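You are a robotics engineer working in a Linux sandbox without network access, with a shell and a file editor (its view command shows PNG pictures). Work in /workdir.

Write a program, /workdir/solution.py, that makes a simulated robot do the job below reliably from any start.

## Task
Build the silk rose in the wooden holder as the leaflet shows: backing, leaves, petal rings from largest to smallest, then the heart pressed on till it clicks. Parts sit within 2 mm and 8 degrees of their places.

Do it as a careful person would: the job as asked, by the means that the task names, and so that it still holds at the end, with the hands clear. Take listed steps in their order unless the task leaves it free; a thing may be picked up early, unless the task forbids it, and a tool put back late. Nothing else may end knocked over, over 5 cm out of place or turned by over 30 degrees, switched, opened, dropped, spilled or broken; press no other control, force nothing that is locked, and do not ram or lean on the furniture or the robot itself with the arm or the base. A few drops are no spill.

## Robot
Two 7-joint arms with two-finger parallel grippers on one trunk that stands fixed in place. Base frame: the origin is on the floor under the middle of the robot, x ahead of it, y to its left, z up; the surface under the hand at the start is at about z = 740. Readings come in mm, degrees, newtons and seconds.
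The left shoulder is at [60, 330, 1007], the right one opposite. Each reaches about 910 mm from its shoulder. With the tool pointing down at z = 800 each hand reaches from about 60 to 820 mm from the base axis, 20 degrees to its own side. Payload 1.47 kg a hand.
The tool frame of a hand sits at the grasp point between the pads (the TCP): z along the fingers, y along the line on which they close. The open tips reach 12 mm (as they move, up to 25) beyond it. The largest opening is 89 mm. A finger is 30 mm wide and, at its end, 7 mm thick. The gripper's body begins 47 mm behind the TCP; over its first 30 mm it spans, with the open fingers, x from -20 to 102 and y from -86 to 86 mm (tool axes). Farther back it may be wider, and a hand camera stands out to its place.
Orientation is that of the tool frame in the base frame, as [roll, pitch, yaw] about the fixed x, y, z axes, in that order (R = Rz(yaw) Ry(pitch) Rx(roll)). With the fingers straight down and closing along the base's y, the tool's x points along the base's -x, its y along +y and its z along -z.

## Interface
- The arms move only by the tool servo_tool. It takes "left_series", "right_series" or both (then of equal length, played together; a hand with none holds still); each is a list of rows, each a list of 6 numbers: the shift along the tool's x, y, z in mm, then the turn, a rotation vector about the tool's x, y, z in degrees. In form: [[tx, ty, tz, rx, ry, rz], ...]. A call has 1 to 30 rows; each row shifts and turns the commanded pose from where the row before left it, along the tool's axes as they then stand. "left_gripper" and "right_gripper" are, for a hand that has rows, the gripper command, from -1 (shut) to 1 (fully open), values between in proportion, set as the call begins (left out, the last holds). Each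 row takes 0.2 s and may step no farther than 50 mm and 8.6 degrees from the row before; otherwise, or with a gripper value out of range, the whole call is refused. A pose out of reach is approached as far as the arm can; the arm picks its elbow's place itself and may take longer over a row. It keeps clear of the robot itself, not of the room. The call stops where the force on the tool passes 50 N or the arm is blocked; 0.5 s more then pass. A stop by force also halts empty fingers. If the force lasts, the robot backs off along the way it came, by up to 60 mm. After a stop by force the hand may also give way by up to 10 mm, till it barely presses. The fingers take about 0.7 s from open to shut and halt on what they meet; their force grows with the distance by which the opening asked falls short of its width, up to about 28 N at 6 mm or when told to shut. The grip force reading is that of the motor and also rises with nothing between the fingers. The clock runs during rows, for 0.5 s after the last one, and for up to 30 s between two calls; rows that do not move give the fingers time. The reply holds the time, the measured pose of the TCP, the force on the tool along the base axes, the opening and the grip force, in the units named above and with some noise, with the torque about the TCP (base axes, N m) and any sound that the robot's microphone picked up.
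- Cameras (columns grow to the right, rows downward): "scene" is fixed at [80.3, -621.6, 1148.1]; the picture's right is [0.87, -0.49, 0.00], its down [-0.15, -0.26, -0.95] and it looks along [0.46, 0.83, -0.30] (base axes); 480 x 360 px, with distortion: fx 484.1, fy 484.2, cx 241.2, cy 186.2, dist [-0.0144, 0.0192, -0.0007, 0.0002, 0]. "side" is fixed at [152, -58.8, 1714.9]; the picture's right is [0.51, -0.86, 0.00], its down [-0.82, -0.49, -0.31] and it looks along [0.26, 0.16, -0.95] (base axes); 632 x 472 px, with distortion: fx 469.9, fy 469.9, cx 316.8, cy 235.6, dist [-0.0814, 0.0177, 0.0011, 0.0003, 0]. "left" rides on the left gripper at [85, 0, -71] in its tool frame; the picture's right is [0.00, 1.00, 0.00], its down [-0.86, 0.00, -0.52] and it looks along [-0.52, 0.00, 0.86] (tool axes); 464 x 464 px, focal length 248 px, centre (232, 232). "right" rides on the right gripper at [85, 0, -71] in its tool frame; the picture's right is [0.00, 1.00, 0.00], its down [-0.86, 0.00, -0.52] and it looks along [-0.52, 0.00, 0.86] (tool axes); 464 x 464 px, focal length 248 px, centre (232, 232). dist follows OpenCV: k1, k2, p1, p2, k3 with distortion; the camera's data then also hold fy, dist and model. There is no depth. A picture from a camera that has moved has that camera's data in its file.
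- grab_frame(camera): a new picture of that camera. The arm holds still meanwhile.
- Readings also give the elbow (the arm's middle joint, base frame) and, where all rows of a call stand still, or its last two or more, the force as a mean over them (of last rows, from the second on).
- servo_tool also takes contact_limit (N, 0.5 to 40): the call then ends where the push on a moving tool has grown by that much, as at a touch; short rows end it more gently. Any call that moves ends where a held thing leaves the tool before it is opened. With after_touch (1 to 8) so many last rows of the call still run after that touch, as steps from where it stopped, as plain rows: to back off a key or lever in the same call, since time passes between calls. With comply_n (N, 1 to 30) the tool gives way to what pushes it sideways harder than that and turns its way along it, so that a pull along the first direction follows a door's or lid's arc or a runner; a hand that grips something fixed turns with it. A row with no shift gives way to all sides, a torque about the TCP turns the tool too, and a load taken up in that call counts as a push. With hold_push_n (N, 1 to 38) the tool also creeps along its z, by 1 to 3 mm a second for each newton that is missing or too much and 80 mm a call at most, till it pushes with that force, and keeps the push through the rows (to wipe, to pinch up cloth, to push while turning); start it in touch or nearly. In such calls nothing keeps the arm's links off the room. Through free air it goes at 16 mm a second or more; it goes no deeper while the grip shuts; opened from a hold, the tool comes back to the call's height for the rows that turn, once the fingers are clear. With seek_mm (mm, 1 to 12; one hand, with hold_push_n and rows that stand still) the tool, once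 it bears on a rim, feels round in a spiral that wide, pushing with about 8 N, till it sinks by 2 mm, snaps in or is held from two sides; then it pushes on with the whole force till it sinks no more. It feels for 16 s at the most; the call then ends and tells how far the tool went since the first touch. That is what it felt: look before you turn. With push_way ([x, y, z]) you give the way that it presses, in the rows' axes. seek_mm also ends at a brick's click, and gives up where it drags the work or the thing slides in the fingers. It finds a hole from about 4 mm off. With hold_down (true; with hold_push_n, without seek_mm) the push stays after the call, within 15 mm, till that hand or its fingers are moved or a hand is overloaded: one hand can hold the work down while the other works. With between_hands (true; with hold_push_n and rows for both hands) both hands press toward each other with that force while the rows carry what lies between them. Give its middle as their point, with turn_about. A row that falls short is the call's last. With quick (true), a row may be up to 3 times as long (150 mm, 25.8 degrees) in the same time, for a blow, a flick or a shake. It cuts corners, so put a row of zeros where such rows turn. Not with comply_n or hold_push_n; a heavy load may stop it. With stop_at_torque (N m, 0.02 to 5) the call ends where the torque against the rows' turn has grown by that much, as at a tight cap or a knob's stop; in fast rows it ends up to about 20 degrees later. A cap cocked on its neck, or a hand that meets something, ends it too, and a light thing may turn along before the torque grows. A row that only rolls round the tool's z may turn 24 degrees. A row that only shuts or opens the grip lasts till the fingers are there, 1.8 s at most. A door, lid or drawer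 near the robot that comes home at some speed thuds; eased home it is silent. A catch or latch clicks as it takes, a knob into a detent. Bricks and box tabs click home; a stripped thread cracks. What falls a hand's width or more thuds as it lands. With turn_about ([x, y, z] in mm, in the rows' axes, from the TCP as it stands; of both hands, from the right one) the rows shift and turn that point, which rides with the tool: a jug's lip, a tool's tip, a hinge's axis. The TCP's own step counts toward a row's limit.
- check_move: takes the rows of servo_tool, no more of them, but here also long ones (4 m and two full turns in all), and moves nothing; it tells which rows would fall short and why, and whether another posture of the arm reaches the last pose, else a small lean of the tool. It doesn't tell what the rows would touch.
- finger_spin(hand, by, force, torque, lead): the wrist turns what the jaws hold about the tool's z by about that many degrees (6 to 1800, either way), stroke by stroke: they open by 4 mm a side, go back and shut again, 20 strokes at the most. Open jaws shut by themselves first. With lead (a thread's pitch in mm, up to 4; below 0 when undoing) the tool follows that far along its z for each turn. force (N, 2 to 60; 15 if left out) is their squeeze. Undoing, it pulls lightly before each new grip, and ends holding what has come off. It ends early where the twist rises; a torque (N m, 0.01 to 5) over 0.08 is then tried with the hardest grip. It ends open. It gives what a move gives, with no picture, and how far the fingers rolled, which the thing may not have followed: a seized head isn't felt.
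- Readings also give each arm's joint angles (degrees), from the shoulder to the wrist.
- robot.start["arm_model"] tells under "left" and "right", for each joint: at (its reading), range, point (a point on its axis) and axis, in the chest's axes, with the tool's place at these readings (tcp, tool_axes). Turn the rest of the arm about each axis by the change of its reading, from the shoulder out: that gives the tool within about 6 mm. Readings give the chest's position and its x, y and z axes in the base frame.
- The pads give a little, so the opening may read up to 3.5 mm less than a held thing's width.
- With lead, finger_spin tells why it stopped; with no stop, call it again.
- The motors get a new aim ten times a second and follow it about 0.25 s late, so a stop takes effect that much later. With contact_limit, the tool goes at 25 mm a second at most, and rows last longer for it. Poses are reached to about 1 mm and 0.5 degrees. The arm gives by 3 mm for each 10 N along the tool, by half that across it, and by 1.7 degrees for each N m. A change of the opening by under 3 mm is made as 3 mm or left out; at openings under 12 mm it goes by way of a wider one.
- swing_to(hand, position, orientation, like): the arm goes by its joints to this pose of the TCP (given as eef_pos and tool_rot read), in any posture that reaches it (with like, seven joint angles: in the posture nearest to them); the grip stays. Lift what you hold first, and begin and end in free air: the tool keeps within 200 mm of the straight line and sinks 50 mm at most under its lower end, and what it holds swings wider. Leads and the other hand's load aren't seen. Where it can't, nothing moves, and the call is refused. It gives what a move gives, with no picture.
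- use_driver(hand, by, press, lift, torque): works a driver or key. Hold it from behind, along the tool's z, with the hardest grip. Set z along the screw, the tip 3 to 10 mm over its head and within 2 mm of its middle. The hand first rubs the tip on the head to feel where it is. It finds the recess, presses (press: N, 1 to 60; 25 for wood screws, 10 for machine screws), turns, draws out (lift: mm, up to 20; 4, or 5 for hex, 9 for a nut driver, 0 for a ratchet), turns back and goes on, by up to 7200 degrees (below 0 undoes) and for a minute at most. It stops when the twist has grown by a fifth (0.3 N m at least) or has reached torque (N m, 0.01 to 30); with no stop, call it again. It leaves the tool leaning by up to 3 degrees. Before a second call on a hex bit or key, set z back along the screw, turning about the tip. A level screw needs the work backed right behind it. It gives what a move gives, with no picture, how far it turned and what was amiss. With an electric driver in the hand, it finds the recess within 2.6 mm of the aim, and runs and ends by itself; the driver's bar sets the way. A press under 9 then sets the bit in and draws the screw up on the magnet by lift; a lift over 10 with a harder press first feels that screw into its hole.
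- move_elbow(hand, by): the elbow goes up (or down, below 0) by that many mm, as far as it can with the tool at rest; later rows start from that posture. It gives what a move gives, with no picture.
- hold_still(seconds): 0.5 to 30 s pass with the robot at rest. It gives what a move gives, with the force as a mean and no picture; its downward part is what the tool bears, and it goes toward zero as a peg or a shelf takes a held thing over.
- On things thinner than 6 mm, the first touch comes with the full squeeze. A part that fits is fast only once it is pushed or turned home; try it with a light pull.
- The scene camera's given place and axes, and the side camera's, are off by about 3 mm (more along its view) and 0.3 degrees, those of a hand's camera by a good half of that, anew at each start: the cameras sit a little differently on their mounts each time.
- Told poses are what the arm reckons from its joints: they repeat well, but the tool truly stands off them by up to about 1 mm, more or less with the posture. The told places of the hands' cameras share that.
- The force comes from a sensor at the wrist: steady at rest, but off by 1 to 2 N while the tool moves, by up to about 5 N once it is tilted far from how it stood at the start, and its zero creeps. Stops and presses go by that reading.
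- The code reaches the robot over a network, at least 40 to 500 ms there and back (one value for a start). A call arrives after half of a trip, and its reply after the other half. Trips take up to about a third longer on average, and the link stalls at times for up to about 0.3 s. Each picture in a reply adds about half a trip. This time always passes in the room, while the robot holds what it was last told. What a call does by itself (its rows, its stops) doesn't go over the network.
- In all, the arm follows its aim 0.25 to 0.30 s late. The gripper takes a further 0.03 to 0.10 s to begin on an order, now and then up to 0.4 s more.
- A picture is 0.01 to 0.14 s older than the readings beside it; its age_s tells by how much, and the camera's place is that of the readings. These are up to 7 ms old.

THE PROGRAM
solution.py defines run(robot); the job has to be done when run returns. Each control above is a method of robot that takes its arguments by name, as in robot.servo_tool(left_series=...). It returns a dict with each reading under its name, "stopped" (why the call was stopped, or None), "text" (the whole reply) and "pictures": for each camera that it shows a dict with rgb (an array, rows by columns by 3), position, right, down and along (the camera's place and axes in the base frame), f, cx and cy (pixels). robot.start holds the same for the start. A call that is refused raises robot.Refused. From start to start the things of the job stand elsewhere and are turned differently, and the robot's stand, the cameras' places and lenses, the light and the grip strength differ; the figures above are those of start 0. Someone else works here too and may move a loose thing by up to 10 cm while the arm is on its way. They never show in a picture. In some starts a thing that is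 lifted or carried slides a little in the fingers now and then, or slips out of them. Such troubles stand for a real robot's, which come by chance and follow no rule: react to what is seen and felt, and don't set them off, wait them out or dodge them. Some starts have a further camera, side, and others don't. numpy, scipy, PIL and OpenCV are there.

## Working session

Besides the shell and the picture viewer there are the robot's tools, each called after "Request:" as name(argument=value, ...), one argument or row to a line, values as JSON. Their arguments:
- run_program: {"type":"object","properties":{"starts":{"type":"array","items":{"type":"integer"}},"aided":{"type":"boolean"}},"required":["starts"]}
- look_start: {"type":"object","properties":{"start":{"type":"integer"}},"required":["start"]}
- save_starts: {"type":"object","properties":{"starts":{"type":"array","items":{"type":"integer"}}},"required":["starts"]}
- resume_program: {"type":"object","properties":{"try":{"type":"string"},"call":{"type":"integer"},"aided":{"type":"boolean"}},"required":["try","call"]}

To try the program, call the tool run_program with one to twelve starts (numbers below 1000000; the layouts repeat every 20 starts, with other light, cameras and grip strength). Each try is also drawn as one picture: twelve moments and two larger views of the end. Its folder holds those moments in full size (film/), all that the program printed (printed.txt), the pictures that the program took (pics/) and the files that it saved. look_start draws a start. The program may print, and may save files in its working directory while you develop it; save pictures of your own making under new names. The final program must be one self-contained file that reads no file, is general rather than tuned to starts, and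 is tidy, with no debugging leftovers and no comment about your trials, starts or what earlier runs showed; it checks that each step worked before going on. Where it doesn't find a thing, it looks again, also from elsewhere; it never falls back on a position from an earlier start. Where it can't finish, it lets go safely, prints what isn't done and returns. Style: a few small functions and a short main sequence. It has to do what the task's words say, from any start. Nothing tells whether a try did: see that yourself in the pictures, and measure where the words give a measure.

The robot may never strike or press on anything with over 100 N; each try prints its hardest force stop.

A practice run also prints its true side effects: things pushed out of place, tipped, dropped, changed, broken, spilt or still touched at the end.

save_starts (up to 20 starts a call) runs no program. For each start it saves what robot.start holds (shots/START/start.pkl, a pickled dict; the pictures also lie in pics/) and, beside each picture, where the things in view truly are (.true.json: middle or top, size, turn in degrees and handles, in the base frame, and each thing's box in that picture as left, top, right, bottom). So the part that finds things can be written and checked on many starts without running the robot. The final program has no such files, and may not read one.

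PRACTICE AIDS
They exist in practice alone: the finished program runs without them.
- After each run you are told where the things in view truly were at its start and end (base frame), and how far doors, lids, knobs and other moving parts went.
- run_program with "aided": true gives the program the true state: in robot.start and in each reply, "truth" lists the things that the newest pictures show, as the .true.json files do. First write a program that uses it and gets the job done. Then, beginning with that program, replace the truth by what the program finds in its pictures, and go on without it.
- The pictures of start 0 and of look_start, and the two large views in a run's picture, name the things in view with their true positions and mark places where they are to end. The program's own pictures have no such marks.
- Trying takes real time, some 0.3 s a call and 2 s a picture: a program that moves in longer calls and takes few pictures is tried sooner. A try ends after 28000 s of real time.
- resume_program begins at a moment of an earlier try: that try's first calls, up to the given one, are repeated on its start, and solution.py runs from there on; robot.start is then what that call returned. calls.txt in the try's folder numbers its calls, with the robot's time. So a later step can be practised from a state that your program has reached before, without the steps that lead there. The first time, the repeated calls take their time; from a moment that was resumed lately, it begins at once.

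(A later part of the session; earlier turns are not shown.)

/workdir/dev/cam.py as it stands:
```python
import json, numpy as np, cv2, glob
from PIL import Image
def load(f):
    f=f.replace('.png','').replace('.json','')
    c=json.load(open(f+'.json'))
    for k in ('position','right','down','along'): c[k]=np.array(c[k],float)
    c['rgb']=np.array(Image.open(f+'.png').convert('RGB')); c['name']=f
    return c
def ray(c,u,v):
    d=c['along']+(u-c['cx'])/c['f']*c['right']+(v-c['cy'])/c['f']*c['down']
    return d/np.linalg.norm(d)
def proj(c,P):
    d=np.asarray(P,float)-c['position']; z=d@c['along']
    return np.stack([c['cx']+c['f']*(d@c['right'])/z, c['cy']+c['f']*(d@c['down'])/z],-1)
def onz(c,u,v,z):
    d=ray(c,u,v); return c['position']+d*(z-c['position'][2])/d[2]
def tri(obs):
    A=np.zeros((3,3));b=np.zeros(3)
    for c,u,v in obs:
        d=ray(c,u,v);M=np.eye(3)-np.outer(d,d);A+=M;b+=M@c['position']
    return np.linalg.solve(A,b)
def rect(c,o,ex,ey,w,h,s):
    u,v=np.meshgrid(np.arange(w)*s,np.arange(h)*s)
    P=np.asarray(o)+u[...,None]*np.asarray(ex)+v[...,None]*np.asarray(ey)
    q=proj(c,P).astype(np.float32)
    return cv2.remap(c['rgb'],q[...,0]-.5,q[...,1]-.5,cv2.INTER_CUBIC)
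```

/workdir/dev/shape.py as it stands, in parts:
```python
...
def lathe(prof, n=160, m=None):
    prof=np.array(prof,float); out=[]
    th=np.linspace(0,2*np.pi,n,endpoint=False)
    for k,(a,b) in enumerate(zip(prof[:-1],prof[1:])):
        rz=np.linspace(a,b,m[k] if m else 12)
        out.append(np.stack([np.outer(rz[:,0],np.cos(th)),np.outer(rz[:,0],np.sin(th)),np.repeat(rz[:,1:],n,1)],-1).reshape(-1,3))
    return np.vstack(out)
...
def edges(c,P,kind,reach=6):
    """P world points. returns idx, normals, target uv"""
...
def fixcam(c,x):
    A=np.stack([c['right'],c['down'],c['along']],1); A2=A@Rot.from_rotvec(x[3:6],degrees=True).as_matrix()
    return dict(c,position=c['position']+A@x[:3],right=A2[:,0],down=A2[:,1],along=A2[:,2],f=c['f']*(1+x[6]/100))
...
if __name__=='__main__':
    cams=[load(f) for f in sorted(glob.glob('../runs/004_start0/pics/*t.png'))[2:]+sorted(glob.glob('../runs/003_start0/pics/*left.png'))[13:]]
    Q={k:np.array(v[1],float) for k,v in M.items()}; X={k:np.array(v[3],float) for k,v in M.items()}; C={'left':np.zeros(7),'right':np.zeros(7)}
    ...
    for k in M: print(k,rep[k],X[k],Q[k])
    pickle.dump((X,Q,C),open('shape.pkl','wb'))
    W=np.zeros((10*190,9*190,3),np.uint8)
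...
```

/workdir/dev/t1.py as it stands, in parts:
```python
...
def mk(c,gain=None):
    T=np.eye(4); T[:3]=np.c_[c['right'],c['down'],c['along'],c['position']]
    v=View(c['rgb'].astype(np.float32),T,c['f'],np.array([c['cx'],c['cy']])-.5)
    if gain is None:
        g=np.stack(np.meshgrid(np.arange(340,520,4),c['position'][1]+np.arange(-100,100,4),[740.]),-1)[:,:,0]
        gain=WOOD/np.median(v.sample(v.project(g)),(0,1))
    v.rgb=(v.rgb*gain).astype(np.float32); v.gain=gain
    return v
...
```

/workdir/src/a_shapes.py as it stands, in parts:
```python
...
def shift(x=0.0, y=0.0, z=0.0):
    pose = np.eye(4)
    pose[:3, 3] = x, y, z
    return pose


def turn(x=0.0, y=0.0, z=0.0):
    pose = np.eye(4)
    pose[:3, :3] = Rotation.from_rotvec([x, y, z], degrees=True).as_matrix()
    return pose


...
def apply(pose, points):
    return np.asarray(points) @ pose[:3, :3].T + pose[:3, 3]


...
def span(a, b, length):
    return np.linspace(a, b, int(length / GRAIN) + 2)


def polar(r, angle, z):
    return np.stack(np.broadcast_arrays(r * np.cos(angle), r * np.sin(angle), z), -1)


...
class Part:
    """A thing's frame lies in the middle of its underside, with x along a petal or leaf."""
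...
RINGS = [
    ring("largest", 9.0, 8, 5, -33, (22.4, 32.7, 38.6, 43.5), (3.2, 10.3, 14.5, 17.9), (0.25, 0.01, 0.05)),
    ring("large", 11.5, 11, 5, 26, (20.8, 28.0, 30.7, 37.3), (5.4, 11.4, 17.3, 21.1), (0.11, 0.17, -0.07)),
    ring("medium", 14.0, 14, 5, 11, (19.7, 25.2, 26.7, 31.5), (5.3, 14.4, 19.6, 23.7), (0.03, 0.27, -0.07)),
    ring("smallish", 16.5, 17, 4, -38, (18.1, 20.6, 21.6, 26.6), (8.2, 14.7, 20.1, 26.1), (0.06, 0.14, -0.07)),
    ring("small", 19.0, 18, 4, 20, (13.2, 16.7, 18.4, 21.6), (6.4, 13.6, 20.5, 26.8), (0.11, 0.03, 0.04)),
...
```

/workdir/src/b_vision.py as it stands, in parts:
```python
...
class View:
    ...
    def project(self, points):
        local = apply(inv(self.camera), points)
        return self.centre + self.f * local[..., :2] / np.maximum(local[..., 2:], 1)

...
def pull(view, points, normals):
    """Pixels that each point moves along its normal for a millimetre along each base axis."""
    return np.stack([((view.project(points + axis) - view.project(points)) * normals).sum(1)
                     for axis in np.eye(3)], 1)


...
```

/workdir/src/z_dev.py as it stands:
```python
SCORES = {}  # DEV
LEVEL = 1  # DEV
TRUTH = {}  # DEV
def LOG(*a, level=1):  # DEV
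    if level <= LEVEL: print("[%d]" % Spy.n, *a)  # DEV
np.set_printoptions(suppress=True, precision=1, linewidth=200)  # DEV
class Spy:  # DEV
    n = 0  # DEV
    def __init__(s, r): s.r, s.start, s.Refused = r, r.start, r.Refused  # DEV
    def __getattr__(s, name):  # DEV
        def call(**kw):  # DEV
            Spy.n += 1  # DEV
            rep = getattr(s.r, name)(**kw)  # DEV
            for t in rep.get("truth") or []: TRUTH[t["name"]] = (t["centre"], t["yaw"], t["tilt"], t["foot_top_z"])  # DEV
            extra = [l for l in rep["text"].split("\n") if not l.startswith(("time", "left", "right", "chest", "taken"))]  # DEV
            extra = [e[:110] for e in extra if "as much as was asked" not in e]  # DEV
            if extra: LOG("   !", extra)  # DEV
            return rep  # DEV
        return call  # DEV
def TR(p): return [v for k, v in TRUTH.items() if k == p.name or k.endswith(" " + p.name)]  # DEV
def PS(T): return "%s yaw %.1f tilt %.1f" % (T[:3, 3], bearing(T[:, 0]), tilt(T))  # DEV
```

View /workdir/v/a.jpg

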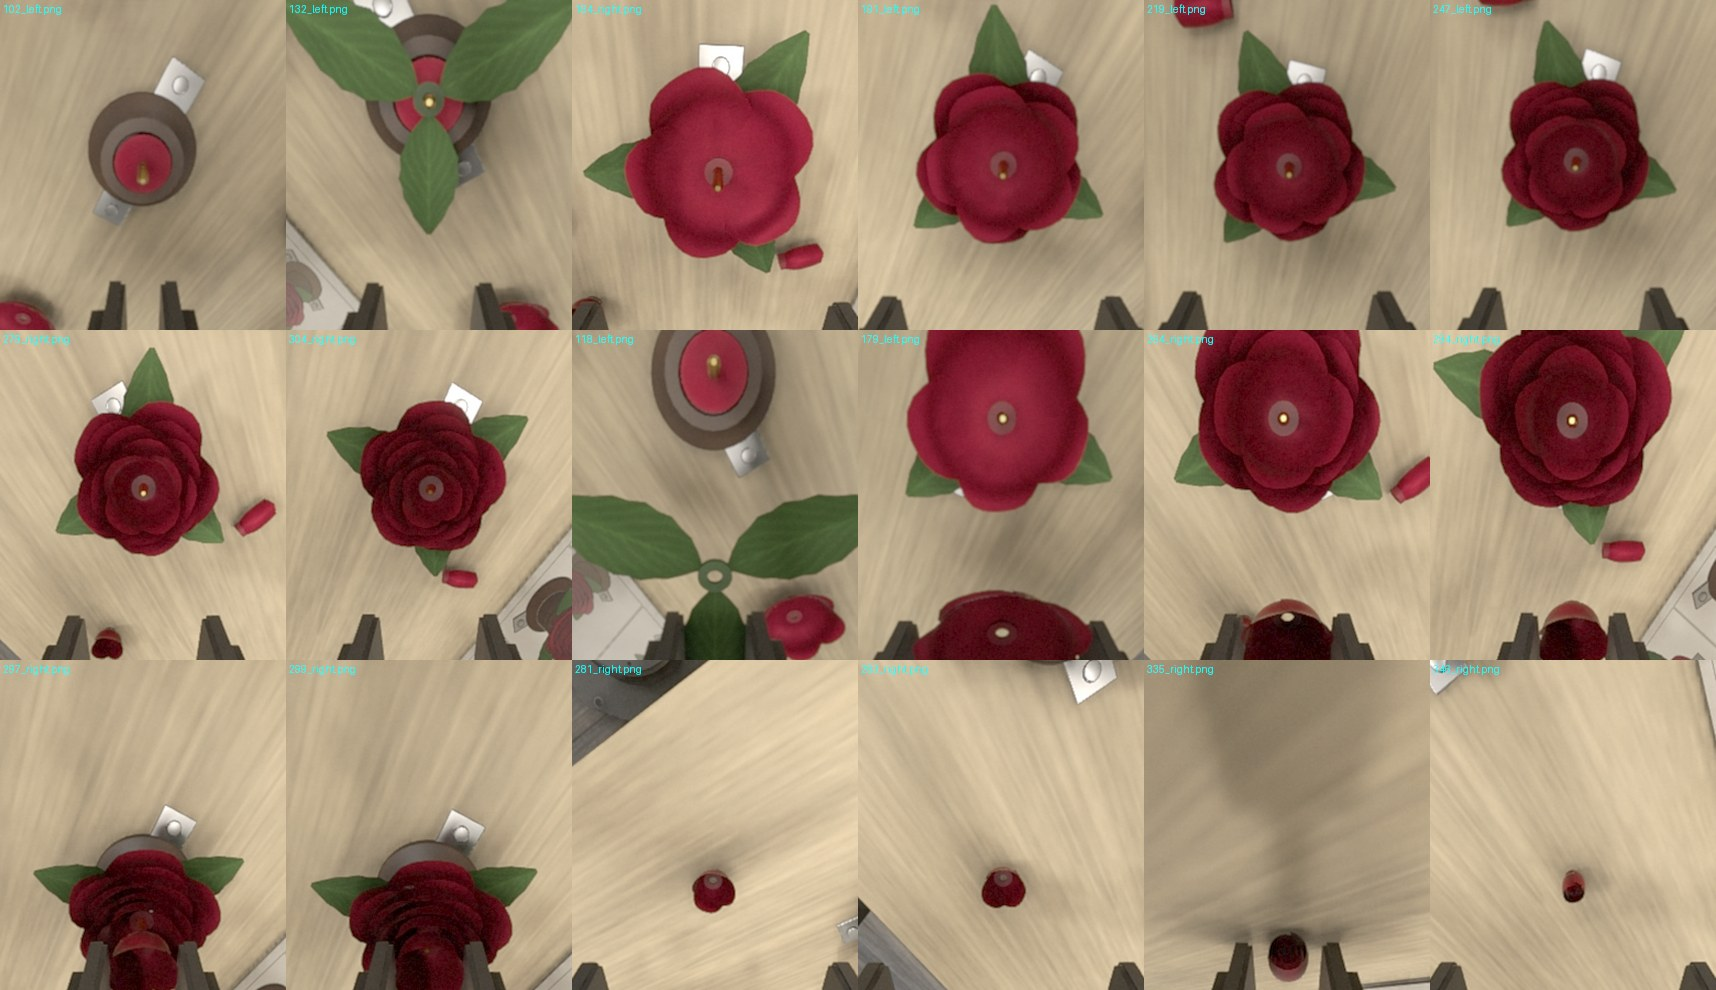

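```bash
cd /workdir/dev; cat > shape2.py <<'EOF'
import sys,glob,pickle
from t1 import *
from shape import fixcam
X0,Q0,C0=pickle.load(open('shape.pkl','rb'))
np.set_printoptions(suppress=True,precision=3,linewidth=220)
MODE=sys.argv[1]
def pet(fold,q,q0):
    profile=CubicSpline([0,.35,.6,.8,1],np.c_[[6,*q[:4]],[1.5,*q[4:8]]]); p0=CubicSpline([0,.35,.6,.8,1],[6,*q0[:4]])
    key=(fold,q0[3])
    if key not in UT: UT[key]=np.array([(u,t) for t in span(0,1,q0[3]+q0[7]) for u in span(-1,1,8*p0(t)/fold)]).T
    u,t=UT[key]; out=[]
    for k in range(fold):
        L=q[14:14+fold]; S=q[19:19+fold]; A=q[24:24+fold]
        s=t*(1+L[k]-L.mean()-q[8]*u**2-q[9]*u**4+q[11]*u+q[12]*u**3)
        r,z=profile(s).T
        out.append(polar(r*(1+(S[k]-S.mean()-q[10]*u**2+q[13]*u)*s),(u+2*k)*np.pi/fold+A[k]-A.mean(),z))
    return np.vstack(out+[HUB])
UT={};HUB=lathe((0,0),(6.4,0),(6.4,3))
cams=[load(f) for f in sorted(glob.glob('../runs/004_start0/pics/*t.png'))[2:]+sorted(glob.glob('../runs/003_start0/pics/*left.png'))[13:]]
G={s:mk(load('../runs/004_start0/pics/000_'+s)).gain for s in('left','right')}
C0['right']=np.array([-.3,-.9,1,-.2,.1,0,0]); 
VV=[mk(fixcam(c,C0[c['name'].split('_')[-1]]),G[c['name'].split('_')[-1]]) for c in cams]
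for part,k,ty in zip(RINGS,list(X0)[:6],[-103,175,155,70,-145,-165]):
    p=X0[k][:3]; V=[v for v in VV if 110<norm(v.camera[:3,3]-p)<260 and abs(v.project(p)-[232,170]).max()<140]
    x=np.r_[X0[k][5],Q0[k],np.zeros(18)]; x0=x.copy(); off=np.zeros((len(V),3))
    free=list(range(12))+([12,13,14] if 'o' in MODE else [])+[b+j for m,b in (('l',15),('s',20),('a',25)) if m in MODE for j in range(part.fold)]
    mod=lambda x:apply(turn(z=x[0]),pet(part.fold,x[1:],Q0[k]))
    for it in range(10):
        P=mod(x); D=[(mod(x+1e-4*np.eye(len(x))[j])-P)/1e-4 for j in free]; tree=cKDTree(P); n=len(free); N=n+3*len(V)
        H=np.diag(np.r_[np.full(n,.3),np.full(3*len(V),300.)]); g=-H@np.r_[(x-x0)[free],off.ravel()]; rr=[]
        for i,v in enumerate(V):
            pts,nr,gp,_=edges(v,Part('x','red',P),shift(*(p+off[i])),4 if it<3 else 2); 
            if len(pts)<10: continue
            idx=tree.query(pts-p-off[i])[1]; s=pull(v,pts,nr); J=np.zeros((len(pts),N)); J[:,:n]=np.stack([(d[idx]*s).sum(1) for d in D],1); J[:,n+3*i:n+3*i+3]=s
            w=1/(1+gp**2); H+=(J.T*w)@J; g+=(J.T*w)@gp; rr+=list(gp)
        d=np.linalg.solve(H,g); x[free]+=d[:n]; off+=d[n:].reshape(-1,3)
    print(MODE,k,len(V),'med %.3f'%np.median(np.abs(rr)),'phase %.1f'%((x[0]-ty-90+180/part.fold)%(360/part.fold)-180/part.fold),x[free[1:]])
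EOF
export OMP_NUM_THREADS=1; (python3 shape2.py n; python3 shape2.py o) > o1.txt & (python3 shape2.py ol;python3 shape2.py olsa) > o2.txt; wait; cat o1.txt o2.txt
```

```text
n largest 12 med 0.582 phase -33.0 [21.535 33.03  38.848 43.204  2.917 13.214 16.227 17.767  0.668 -0.26  -0.162]
n large 11 med 0.397 phase 26.3 [21.83  27.568 29.736 37.242  5.126 10.817 16.926 21.095  0.112  0.147 -0.104]
n medium 19 med 0.349 phase 11.3 [21.783 25.578 26.768 31.537  7.587 14.959 19.524 23.744  0.021  0.25  -0.049]
n smallish 15 med 0.424 phase -37.7 [19.167 20.872 21.957 26.575  9.653 15.474 20.576 26.012  0.074  0.149 -0.065]
n small 16 med 0.487 phase 19.4 [13.996 16.948 18.208 21.431  7.433 14.403 20.369 26.828  0.1    0.041  0.025]
n smallest 18 med 0.497 phase 18.4 [ 6.717 12.354 13.026 16.004  1.396 12.03  19.484 25.313  0.05   0.128 -0.124]
o largest 12 med 0.583 phase -30.2 [22.104 32.056 37.836 43.167  2.874 12.565 15.943 17.599  0.536 -0.148 -0.182 -0.151  0.115  0.067]
o large 11 med 0.385 phase 25.7 [22.081 27.764 30.044 37.248  5.1   11.085 17.067 21.092  0.115  0.152 -0.092 -0.003  0.015  0.004]
o medium 19 med 0.315 phase 10.7 [21.54  25.398 26.596 31.547  7.473 15.031 19.576 23.739  0.023  0.244 -0.051 -0.014  0.013  0.021]
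o smallish 15 med 0.419 phase -37.3 [19.198 20.93  21.966 26.593  9.736 15.689 20.56  25.974  0.065  0.153 -0.056 -0.009 -0.009  0.017]
o small 16 med 0.481 phase 20.3 [13.623 16.62  18.168 21.445  6.88  13.592 20.21  26.769  0.108  0.037  0.026 -0.025 -0.004  0.028]
o smallest 18 med 0.438 phase 23.7 [ 7.052 12.397 13.138 16.044  1.782 11.837 18.388 25.216  0.041  0.095 -0.064 -0.025 -0.034  0.058]
ol largest 12 med 0.535 phase -30.4 [25.635 30.877 36.614 43.068  2.903 12.664 15.951 17.588  0.526 -0.126 -0.263 -0.077  0.06   0.025  0.008 -0.017 -0.001 -0.007  0.011]
ol large 11 med 0.386 phase 25.7 [21.811 27.796 30.211 37.265  4.73  11.24  17.119 21.214  0.119  0.145 -0.084 -0.003  0.01   0.007 -0.006 -0.003  0.005  0.001 -0.001]
ol medium 19 med 0.249 phase 10.9 [21.94  25.642 26.906 31.516  7.813 15.346 19.589 23.799  0.014  0.258 -0.036 -0.015  0.01   0.02   0.005  0.003 -0.008  0.005 -0.01 ]
ol smallish 15 med 0.338 phase -39.7 [19.189 20.802 22.267 26.54   9.534 14.939 20.304 26.065  0.08   0.128 -0.035  0.005 -0.008  0.019  0.008 -0.004  0.013 -0.017]
ol small 16 med 0.448 phase 21.1 [13.784 16.578 18.022 21.409  7.066 13.157 19.    26.965  0.082  0.03   0.045 -0.019 -0.006  0.019  0.007  0.005 -0.002 -0.   ]
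ol smallest 18 med 0.450 phase 23.4 [ 7.074 12.398 13.159 16.058  1.738 11.912 18.589 25.14   0.041  0.099 -0.063 -0.026 -0.036  0.061  0.001  0.001  0.005]
olsa largest 12 med 0.413 phase -30.5 [24.914 27.28  31.876 43.319  6.121 13.125 15.841 17.404  0.353  0.072 -0.555 -0.038  0.013  0.035  0.048 -0.014 -0.077 -0.066  0.003 -0.13  -0.033  0.121  0.088 -0.046  0.03   0.036 -0.009 -0.036 -0.009]
olsa large 11 med 0.335 phase 24.7 [21.433 29.523 31.88  37.23   2.921 13.367 18.155 21.158  0.087  0.273 -0.042 -0.001  0.037  0.01  -0.016  0.023  0.006  0.003 -0.021  0.014 -0.035 -0.002 -0.004  0.027 -0.004 -0.014 -0.01   0.016  0.008]
olsa medium 19 med 0.257 phase 10.8 [21.799 25.544 26.854 31.519  7.704 15.352 19.687 23.824  0.022  0.261 -0.046 -0.016  0.013  0.021  0.014  0.001 -0.007  0.008 -0.013 -0.011  0.003 -0.    -0.001  0.01  -0.01  -0.001  0.008  0.003 -0.001]
olsa smallish 15 med 0.322 phase -39.3 [19.551 20.879 22.718 26.583 10.126 15.808 21.37  26.036  0.132  0.125 -0.049  0.001 -0.009  0.022  0.008 -0.008  0.023 -0.031  0.    -0.001 -0.011  0.011 -0.012  0.009 -0.001  0.002]
olsa small 16 med 0.394 phase 21.0 [13.996 16.304 18.44  21.476  7.325 12.475 20.525 26.893  0.164  0.011  0.021 -0.029  0.007  0.017  0.025  0.027 -0.029 -0.025 -0.027 -0.033  0.03   0.03  -0.027  0.026  0.019 -0.019]
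olsa smallest 18 med 0.430 phase 23.7 [ 6.76  12.33  13.25  16.057  1.378 11.285 17.934 25.204  0.037  0.096 -0.051 -0.022 -0.025  0.048  0.007 -0.012 -0.007 -0.036  0.016  0.02  -0.026  0.056 -0.03 ]
```

```bash
cd /workdir && cat build.sh && cat src/a_shapes.py src/b_vision.py
```

```text
#!/bin/bash
cd /workdir
if [ "$1" = final ]; then cat src/[a-e]_*.py | grep -v '# DEV$' > solution.py; else cat src/[a-e]_*.py src/z_dev.py $1 > solution.py; fi
python3 -c "import ast;ast.parse(open('solution.py').read())"; wc -l solution.py; date
"""Builds the silk rose in its wooden holder.

Things are located by fitting the outlines of their known shapes to the hand cameras'
pictures. Poses are 4 x 4 matrices; units are mm, degrees and newtons.
"""
from dataclasses import dataclass

import cv2
import numpy as np
from numpy.linalg import inv, norm
from scipy.interpolate import CubicSpline
from scipy.spatial import cKDTree
from scipy.spatial.transform import Rotation

TABLE = 740.0
TRAVEL = TABLE + 128                    # at this height of the TCP a load clears the rose
REACH = 675.0                           # from a shoulder, with the fingers down
WOOD = np.array([160.0, 137.0, 100.0])  # pictures are balanced to give the table this colour
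CAMERA = np.array([85.0, 0.0, -71.0])   # in the tool frame
WIDE = 89.0                             # largest opening
GRAIN = 0.6                             # spacing of a shape's points
RECESS = 25.0                           # floor of the holder's recess, over the table
POST = 39.5                             # tip of the post, over the backing's underside


class Retry(Exception):
    """A step did not work out."""


# ---------------------------------------------------------------- geometry

def shift(x=0.0, y=0.0, z=0.0):
    pose = np.eye(4)
    pose[:3, 3] = x, y, z
    return pose


def turn(x=0.0, y=0.0, z=0.0):
    pose = np.eye(4)
    pose[:3, :3] = Rotation.from_rotvec([x, y, z], degrees=True).as_matrix()
    return pose


def rotvec(pose):
    return Rotation.from_matrix(pose[:3, :3]).as_rotvec(degrees=True)


def apply(pose, points):
    return np.asarray(points) @ pose[:3, :3].T + pose[:3, 3]


def placed(pose, position):
    """The same orientation at another position."""
    return shift(*(position - pose[:3, 3])) @ pose


def tilt(pose):
    return np.degrees(np.arccos(np.clip(pose[2, 2], -1, 1)))


def bearing(vector):
    return np.degrees(np.arctan2(vector[1], vector[0]))


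def pointing(heading, lean=0.0):
    """Fingers down and camera facing the heading; lean tips the fingers toward the heading."""
    return turn(z=heading) @ turn(y=180 - lean)


# ---------------------------------------------------------------- the kit

def span(a, b, length):
    return np.linspace(a, b, int(length / GRAIN) + 2)


def polar(r, angle, z):
    return np.stack(np.broadcast_arrays(r * np.cos(angle), r * np.sin(angle), z), -1)


def lathe(*profile):
    """Points on the surface of revolution through the (radius, height) corners."""
    corners = np.array(profile, float)
    return np.vstack([polar(r, span(0, 2 * np.pi, 2 * np.pi * r), z)
                      for a, b in zip(corners, corners[1:]) for r, z in span(a, b, norm(b - a))])


def round_hub(blade, fold):
    blades = [apply(turn(z=360 * k / fold), blade) for k in range(fold)]
    return np.vstack(blades + [lathe((0, 0), (6.4, 0), (6.4, 2.5))])


def petals(fold, radii, heights, rounding):
    """A cup of petals from its profile; rounding shortens and curls a petal toward its sides."""
    profile = CubicSpline([0, 0.35, 0.6, 0.8, 1], np.c_[[6, *radii], [1.5, *heights]])
    rows = []
    for t in span(0, 1, radii[-1] + heights[-1]):
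        u = span(-1, 1, 8 * profile(t)[0] / fold)
        s = t * (1 - rounding[0] * u ** 2 - rounding[1] * u ** 4)
        r, z = profile(s).T
        rows.append(polar(r * (1 - rounding[2] * u ** 2 * s), u * np.pi / fold, z))
    return round_hub(np.vstack(rows), fold)


def leaves():
    width = CubicSpline([0, 0.15, 0.4, 0.7, 1], [2.0, 9.6, 14.8, 11.8, 0.5])
    height = CubicSpline([0, 0.33, 0.66, 1], [1.5, 10.4, 15.0, 13.5])
    return round_hub([(7 + 57 * t, y, height(t) - 0.44 * abs(y))
                      for t in span(0, 1, 62) for y in span(-width(t), width(t), 2.2 * width(t))], 3)


@dataclass(eq=False)
class Part:
    """A thing's frame lies in the middle of its underside, with x along a petal or leaf."""
    name: str
    colour: str
    points: np.ndarray
    seat: float = 0.0   # height of its place over the floor of the recess
    grip: float = 0.0   # how far over its underside the fingertips end
    fold: int = 1       # number of petals or leaves
    phase: float = 0.0  # their bearing in the leaflet, from the holder's back

    @property
    def radius(self):
        return norm(self.points[:, :2], axis=1).max()

    @property
    def middle(self):
        return np.array([0, 0, self.points[:, 2].max() / 2])


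def ring(name, seat, grip, fold, phase, *shape):
    return Part(name + " petal ring", "red", petals(fold, *shape), seat, grip, fold, phase)


HOLDER = Part("holder", "brown", lathe((35.9, 0), (35.9, 2.7), (23.7, 9), (23.7, 28.8), (0, 28.8)))
BACKING = Part("backing", "red", lathe((0, 0), (15.8, 0), (15.8, 6.6), (0, 6.6)), 0, 20)
LEAVES = Part("leaf collar", "green", leaves(), 6.5, 1.5, 3, 180)
RINGS = [
    ring("largest", 9.0, 8, 5, -33, (22.4, 32.7, 38.6, 43.5), (3.2, 10.3, 14.5, 17.9), (0.25, 0.01, 0.05)),
    ring("large", 11.5, 11, 5, 26, (20.8, 28.0, 30.7, 37.3), (5.4, 11.4, 17.3, 21.1), (0.11, 0.17, -0.07)),
    ring("medium", 14.0, 14, 5, 11, (19.7, 25.2, 26.7, 31.5), (5.3, 14.4, 19.6, 23.7), (0.03, 0.27, -0.07)),
    ring("smallish", 16.5, 17, 4, -38, (18.1, 20.6, 21.6, 26.6), (8.2, 14.7, 20.1, 26.1), (0.06, 0.14, -0.07)),
    ring("small", 19.0, 18, 4, 20, (13.2, 16.7, 18.4, 21.6), (6.4, 13.6, 20.5, 26.8), (0.11, 0.03, 0.04)),
    ring("smallest", 21.5, 18, 3, 19, (7.8, 12.8, 13.0, 16.0), (2.4, 13.5, 19.6, 26.0), (0.04, 0.11, -0.13)),
]
HEART = Part("heart", "red", lathe((0, 0), (5.9, 0), (6.1, 4.5), (7.7, 9), (8.4, 14), (8.3, 20), (6.9, 29.5),
                                   (0, 29.5)), 24.0, 16)
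KIT = [BACKING, LEAVES, *RINGS, HEART]
STEM = lathe((2.2, 6.6), (2.2, POST))


def solid(part):
    """All points of a part; the backing's brass post is no part of its red outline."""
    return np.vstack([part.points, STEM]) if part is BACKING else part.points


# ---------------------------------------------------------------- seeing

@dataclass
class View:
    rgb: np.ndarray
    camera: np.ndarray  # pose whose axes are the picture's right, down and along
    f: float
    centre: np.ndarray

    def project(self, points):
        local = apply(inv(self.camera), points)
        return self.centre + self.f * local[..., :2] / np.maximum(local[..., 2:], 1)

    def on_level(self, pixels, z):
        flat = (np.atleast_2d(pixels) - self.centre) / self.f
        rays = np.c_[flat, np.ones(len(flat))] @ self.camera[:3, :3].T
        return self.camera[:3, 3] + rays * (z - self.camera[2, 3]) / np.minimum(rays[:, 2:], -0.05)

    def shows(self, pixels, margin=3):
        return ((pixels > margin) & (pixels < np.array(self.rgb.shape[1::-1]) - 1 - margin)).all(-1)

    def sample(self, pixels):
        return cv2.remap(self.rgb, pixels.astype(np.float32), None, cv2.INTER_LINEAR)


def coloured(rgb, colour):
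    r, g, b = np.moveaxis(rgb, -1, 0)
    red, yellow = (r - g) / (r + g + 10), (g - b) / (g + b + 10)
    return {"red": red > 0.3,
            "green": (red < -0.03) & (yellow > 0.1),
            "brown": (red > 0.06) & (red < 0.27) & (g > 20) & (g < 88) & (yellow < red + 0.03),
            "wood": (red > 0.02) & (red < 0.14) & (yellow > 0.09) & (yellow < 0.25) & (g > 60),
            "grey": (abs(red) < 0.1) & (yellow < 0.08) & (g > 60),
            "black": (np.maximum(r, g) < 45) & (abs(red) < 0.13) & (yellow < 0.13)}[colour]


def outline(view, points):
    """The points on a shape's outline in the picture, and the outline's outward normals there."""
    pixels = view.project(points)
    shown = view.shows(pixels, -10)
    if shown.mean() < 0.3:
        return points[:0], pixels[:0]
    points, pixels = points[shown], pixels[shown] - pixels[shown].min(0) + 8
    cols, rows = np.round(pixels).astype(int).T
    mask = np.zeros((rows.max() + 9, cols.max() + 9), np.uint8)
    mask[rows, cols] = 1
    mask = cv2.morphologyEx(mask, cv2.MORPH_CLOSE, np.ones((3, 3)))
    border = np.vstack(cv2.findContours(mask, cv2.RETR_EXTERNAL, cv2.CHAIN_APPROX_NONE)[0])[:, 0]
    slope = np.stack(np.gradient(cv2.GaussianBlur(mask.astype(float), (0, 0), 1.8))[::-1], -1)
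    normals = -slope[border[:, 1], border[:, 0]]
    normals /= norm(normals, axis=1, keepdims=True) + 1e-9
    outer = np.flatnonzero(cv2.erode(mask, np.ones((3, 3)))[rows, cols] == 0)
    return points[outer[cKDTree(pixels[outer]).query(border + 2.5 * normals)[1]]], normals


def edges(view, part, pose, reach):
    """Looks across the part's outline for its edge in the picture.

    Gives the outline's points that have one, their normals, the edge's distance in pixels,
    and the number of points that should have had one.
    """
    points, normals = outline(view, apply(pose, part.points))
    if not len(points):
        return points, normals, np.zeros(0), 0
    steps = np.arange(-reach - 2.5, reach + 2.6, 0.5)
    pixels = view.project(points)[:, None] + steps[:, None] * normals[:, None]
    strips = view.sample(pixels)
    rise = (strips[:, 7:-3, 1] - strips[:, 3:-7, 1]) * coloured(strips[:, :-10], part.colour)
    best = np.argmax(rise / (1 + abs(steps[5:-5]) / reach), axis=1)
    green = np.take_along_axis(strips[..., 1], best[:, None] + np.arange(11), 1)
    inside, outside = green[:, :2].mean(1, keepdims=True), green[:, -2:].mean(1, keepdims=True)
    share = np.clip((outside - green) / np.maximum(outside - inside, 1), 0, 1)
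    gaps = steps[best] - 0.25 + 0.5 * share.sum(1)
    shown = view.shows(pixels, 0).all(1)
    found = shown & (rise[np.arange(len(best)), best] > 15) & ((outside - inside)[:, 0] > 35)
    hidden = coloured(strips[:, -1], "black") | coloured(strips[:, -1], "brown") & (part is not HOLDER)
    return points[found], normals[found], gaps[found], np.sum(found | shown & ~hidden)


def pull(view, points, normals):
    """Pixels that each point moves along its normal for a millimetre along each base axis."""
    return np.stack([((view.project(points + axis) - view.project(points)) * normals).sum(1)
                     for axis in np.eye(3)], 1)


def match(views, part, pose):
    """The share of the part's visible outline that lies on an edge of its colour."""
    seen = [edges(view, part, pose, 2) for view in views]
    return sum(np.exp(-(s[2] / 1.5) ** 2).sum() for s in seen) / (sum(s[3] for s in seen) + 10)


def fit(views, part, pose, freedom, reaches=(10, 8, 6, 4, 3, 2, 2)):
    """Moves the pose till its outline lies on the edges; freedom: likely shift and turn per base axis."""
    stiffness, total = 20 / np.square(freedom), np.zeros(6)
    for reach in reaches:
        pivot = apply(pose, part.middle)
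        lhs, rhs = np.diag(stiffness), -stiffness * total
        for view in views:
            points, normals, gaps, _ = edges(view, part, pose, reach)
            slope = pull(view, points, normals)
            slope = np.c_[slope, np.radians(np.cross(points - pivot, slope))]
            weighted = slope.T / (1 + (2 * gaps / reach) ** 2)
            lhs, rhs = lhs + weighted @ slope, rhs + weighted @ gaps
        step = np.linalg.solve(lhs, rhs)
        pose, total = shift(*(pivot + step[:3])) @ turn(*step[3:]) @ shift(*-pivot) @ pose, total + step
    return pose


def patches(view, colour):
    """Middle and breadth of each patch of that colour that has table around it."""
    mask = cv2.morphologyEx(coloured(view.rgb, colour).astype(np.uint8), cv2.MORPH_OPEN, np.ones((3, 3)))
    count, labels = cv2.connectedComponents(cv2.dilate(mask, np.ones((15, 15) if colour == "green" else (1, 1))))
    wood = coloured(view.rgb, "wood")
    for label in range(1, count):
        patch = (labels == label) * mask
        if patch.sum() > 60 and wood[cv2.dilate(patch, np.ones((11, 11))) > patch].mean() > 0.2:
            spots = view.on_level(np.argwhere(patch)[:, ::-1], TABLE + 12)
            yield spots.mean(0), 4 * np.sqrt(np.linalg.eigvalsh(np.cov(spots[:, :2].T))[0])


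def resting(part, spot, orientation):
    """The pose in which the part, turned that way, touches the table with its middle over the spot."""
    x, y = spot[:2] - apply(orientation, part.middle)[:2]
    return shift(x, y, TABLE - apply(orientation, part.points)[:, 2].min()) @ orientation


def best_pose(views, part, spot):
    """The match and the pose of the part on the table near the spot."""
    if part is HEART:
        ways = [turn(z=z) @ turn(y=90) for z in range(0, 360, 45)]
    else:
        ways = [turn(z=z / part.fold) for z in ((0, 90, 180, 270) if part.fold > 1 else (0,))]
    poses = [fit(views, part, resting(part, spot, way), (30, 30, 1, 1, 1, 60)) for way in ways]
    return max(((match(views, part, pose), pose) for pose in poses), key=lambda pair: pair[0])


def identify(views, parts):
    """The poses of those of the parts that the views show on the table."""
    tried, guesses, found = [], [], {}
    for colour in {part.colour for part in parts}:
        for spot, breadth in (patch for view in views for patch in patches(view, colour)):
            for part in parts:
                likely = part.colour == colour and 1.3 * part.radius < breadth < 2.4 * part.radius + 8
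                if likely and not any(part is p and norm(spot - s) < 10 for p, s in tried):
                    tried.append((part, spot))
                    guesses.append((part, *best_pose(views, part, spot)))
    for part, score, pose in sorted(guesses, key=lambda guess: -guess[1]):
        taken = any(norm((apply(pose, part.middle) - apply(at, p.middle))[:2]) < 20 for p, at in found.items())
        LOG("guess", part.name, round(score, 2), pose[:3, 3].round(1), round(bearing(pose[:, 2 if part is HEART else 0])), taken, level=2)  # DEV
        if score > 0.5 and part not in found and not taken:
            found[part] = pose
            SCORES[part] = score  # DEV
    return found


def seen_as(views, grid, *colours):
    """For a grid of points, the number of views that show one of the colours there."""
    return sum(coloured(view.sample(view.project(grid)), colour) * 1 for view in views for colour in colours)


def table_grid(frame, xs, ys):
    return apply(frame, np.stack(np.meshgrid(xs, ys, 0.0, indexing="ij"), -1)[:, :, 0])


def square_to_tabs(views, holder):
    """The holder's pose with y along its two metal tabs."""
    poses = [shift(*holder[:2, 3], TABLE) @ turn(z=angle) for angle in range(-90, 90)]
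    along = np.r_[-53:-37, 38:54]
    metal = np.array([seen_as(views, table_grid(pose, np.arange(-9, 10), along), "grey").sum() for pose in poses])
    return poses[round(np.flatnonzero(metal >= 0.8 * metal.max()).mean())]


def find_leaflet(views, holder):
    """Points on the leaflet, which leans back by 30 degrees from its lower edge behind the holder."""
    grid = table_grid(holder, np.arange(70, 230, 2), np.arange(-450, 450, 2))
    paper = cv2.morphologyEx((seen_as(views, grid, "grey") > 0).astype(np.uint8), cv2.MORPH_OPEN, np.ones((3, 3)))
    count, labels, stats, _ = cv2.connectedComponentsWithStats(paper)
    if count < 2:
        return np.zeros((0, 3))
    sheet = labels == 1 + np.argmax(stats[1:, cv2.CC_STAT_AREA])
    columns = np.flatnonzero(sheet.any(0))
    edge = grid[sheet.argmax(0)[columns], columns]
    line = [0, np.median(edge[:, 0])]
    for slack in (20, 10, 6):
        inliers = edge[abs(edge[:, 0] - np.polyval(line, edge[:, 1])) < slack]
        line = np.polyfit(inliers[:, 1], inliers[:, 0], 1)
    ys = np.linspace(inliers[:, 1].min(), inliers[:, 1].max(), 40)
    return np.array([(np.polyval(line, y) + 0.5 * up, y, TABLE + 0.87 * up) for up in range(0, 310, 10) for y in ys])


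def table_spots(views, holder):
    """Places beside and in front of the holder that lie well inside the table top."""
    grid = table_grid(holder, np.arange(-300, 130, 5), np.arange(-450, 450, 5))
    top = (seen_as(views, grid, "wood", "red", "green") > 0) | (norm(grid - holder[:3, 3], axis=-1) < 70)
    top = cv2.morphologyEx(top.astype(np.uint8), cv2.MORPH_CLOSE, np.ones((3, 3)))
    inside = cv2.erode(top, np.ones((31, 31)), borderValue=0)
    return grid[::4, ::4][inside[::4, ::4] > 0]


def find_post(view, tip):
    """The brass post, seen from above near where its tip should be."""
    pixels = np.round(view.project(tip)) + np.stack(np.meshgrid(range(-13, 14), range(-13, 14)), -1)
    r, g, b = np.moveaxis(view.sample(pixels), -1, 0)
    brass = np.clip((g - b - 5) / 10, 0, 1) * (r > g)
    LOG("  post area %.0f" % brass.sum())  # DEV
    if brass.sum() < 20:
        raise Retry("the post is not to be seen")
    return view.on_level(np.average(pixels, axis=(0, 1), weights=brass), tip[2] - 4)[0]
```

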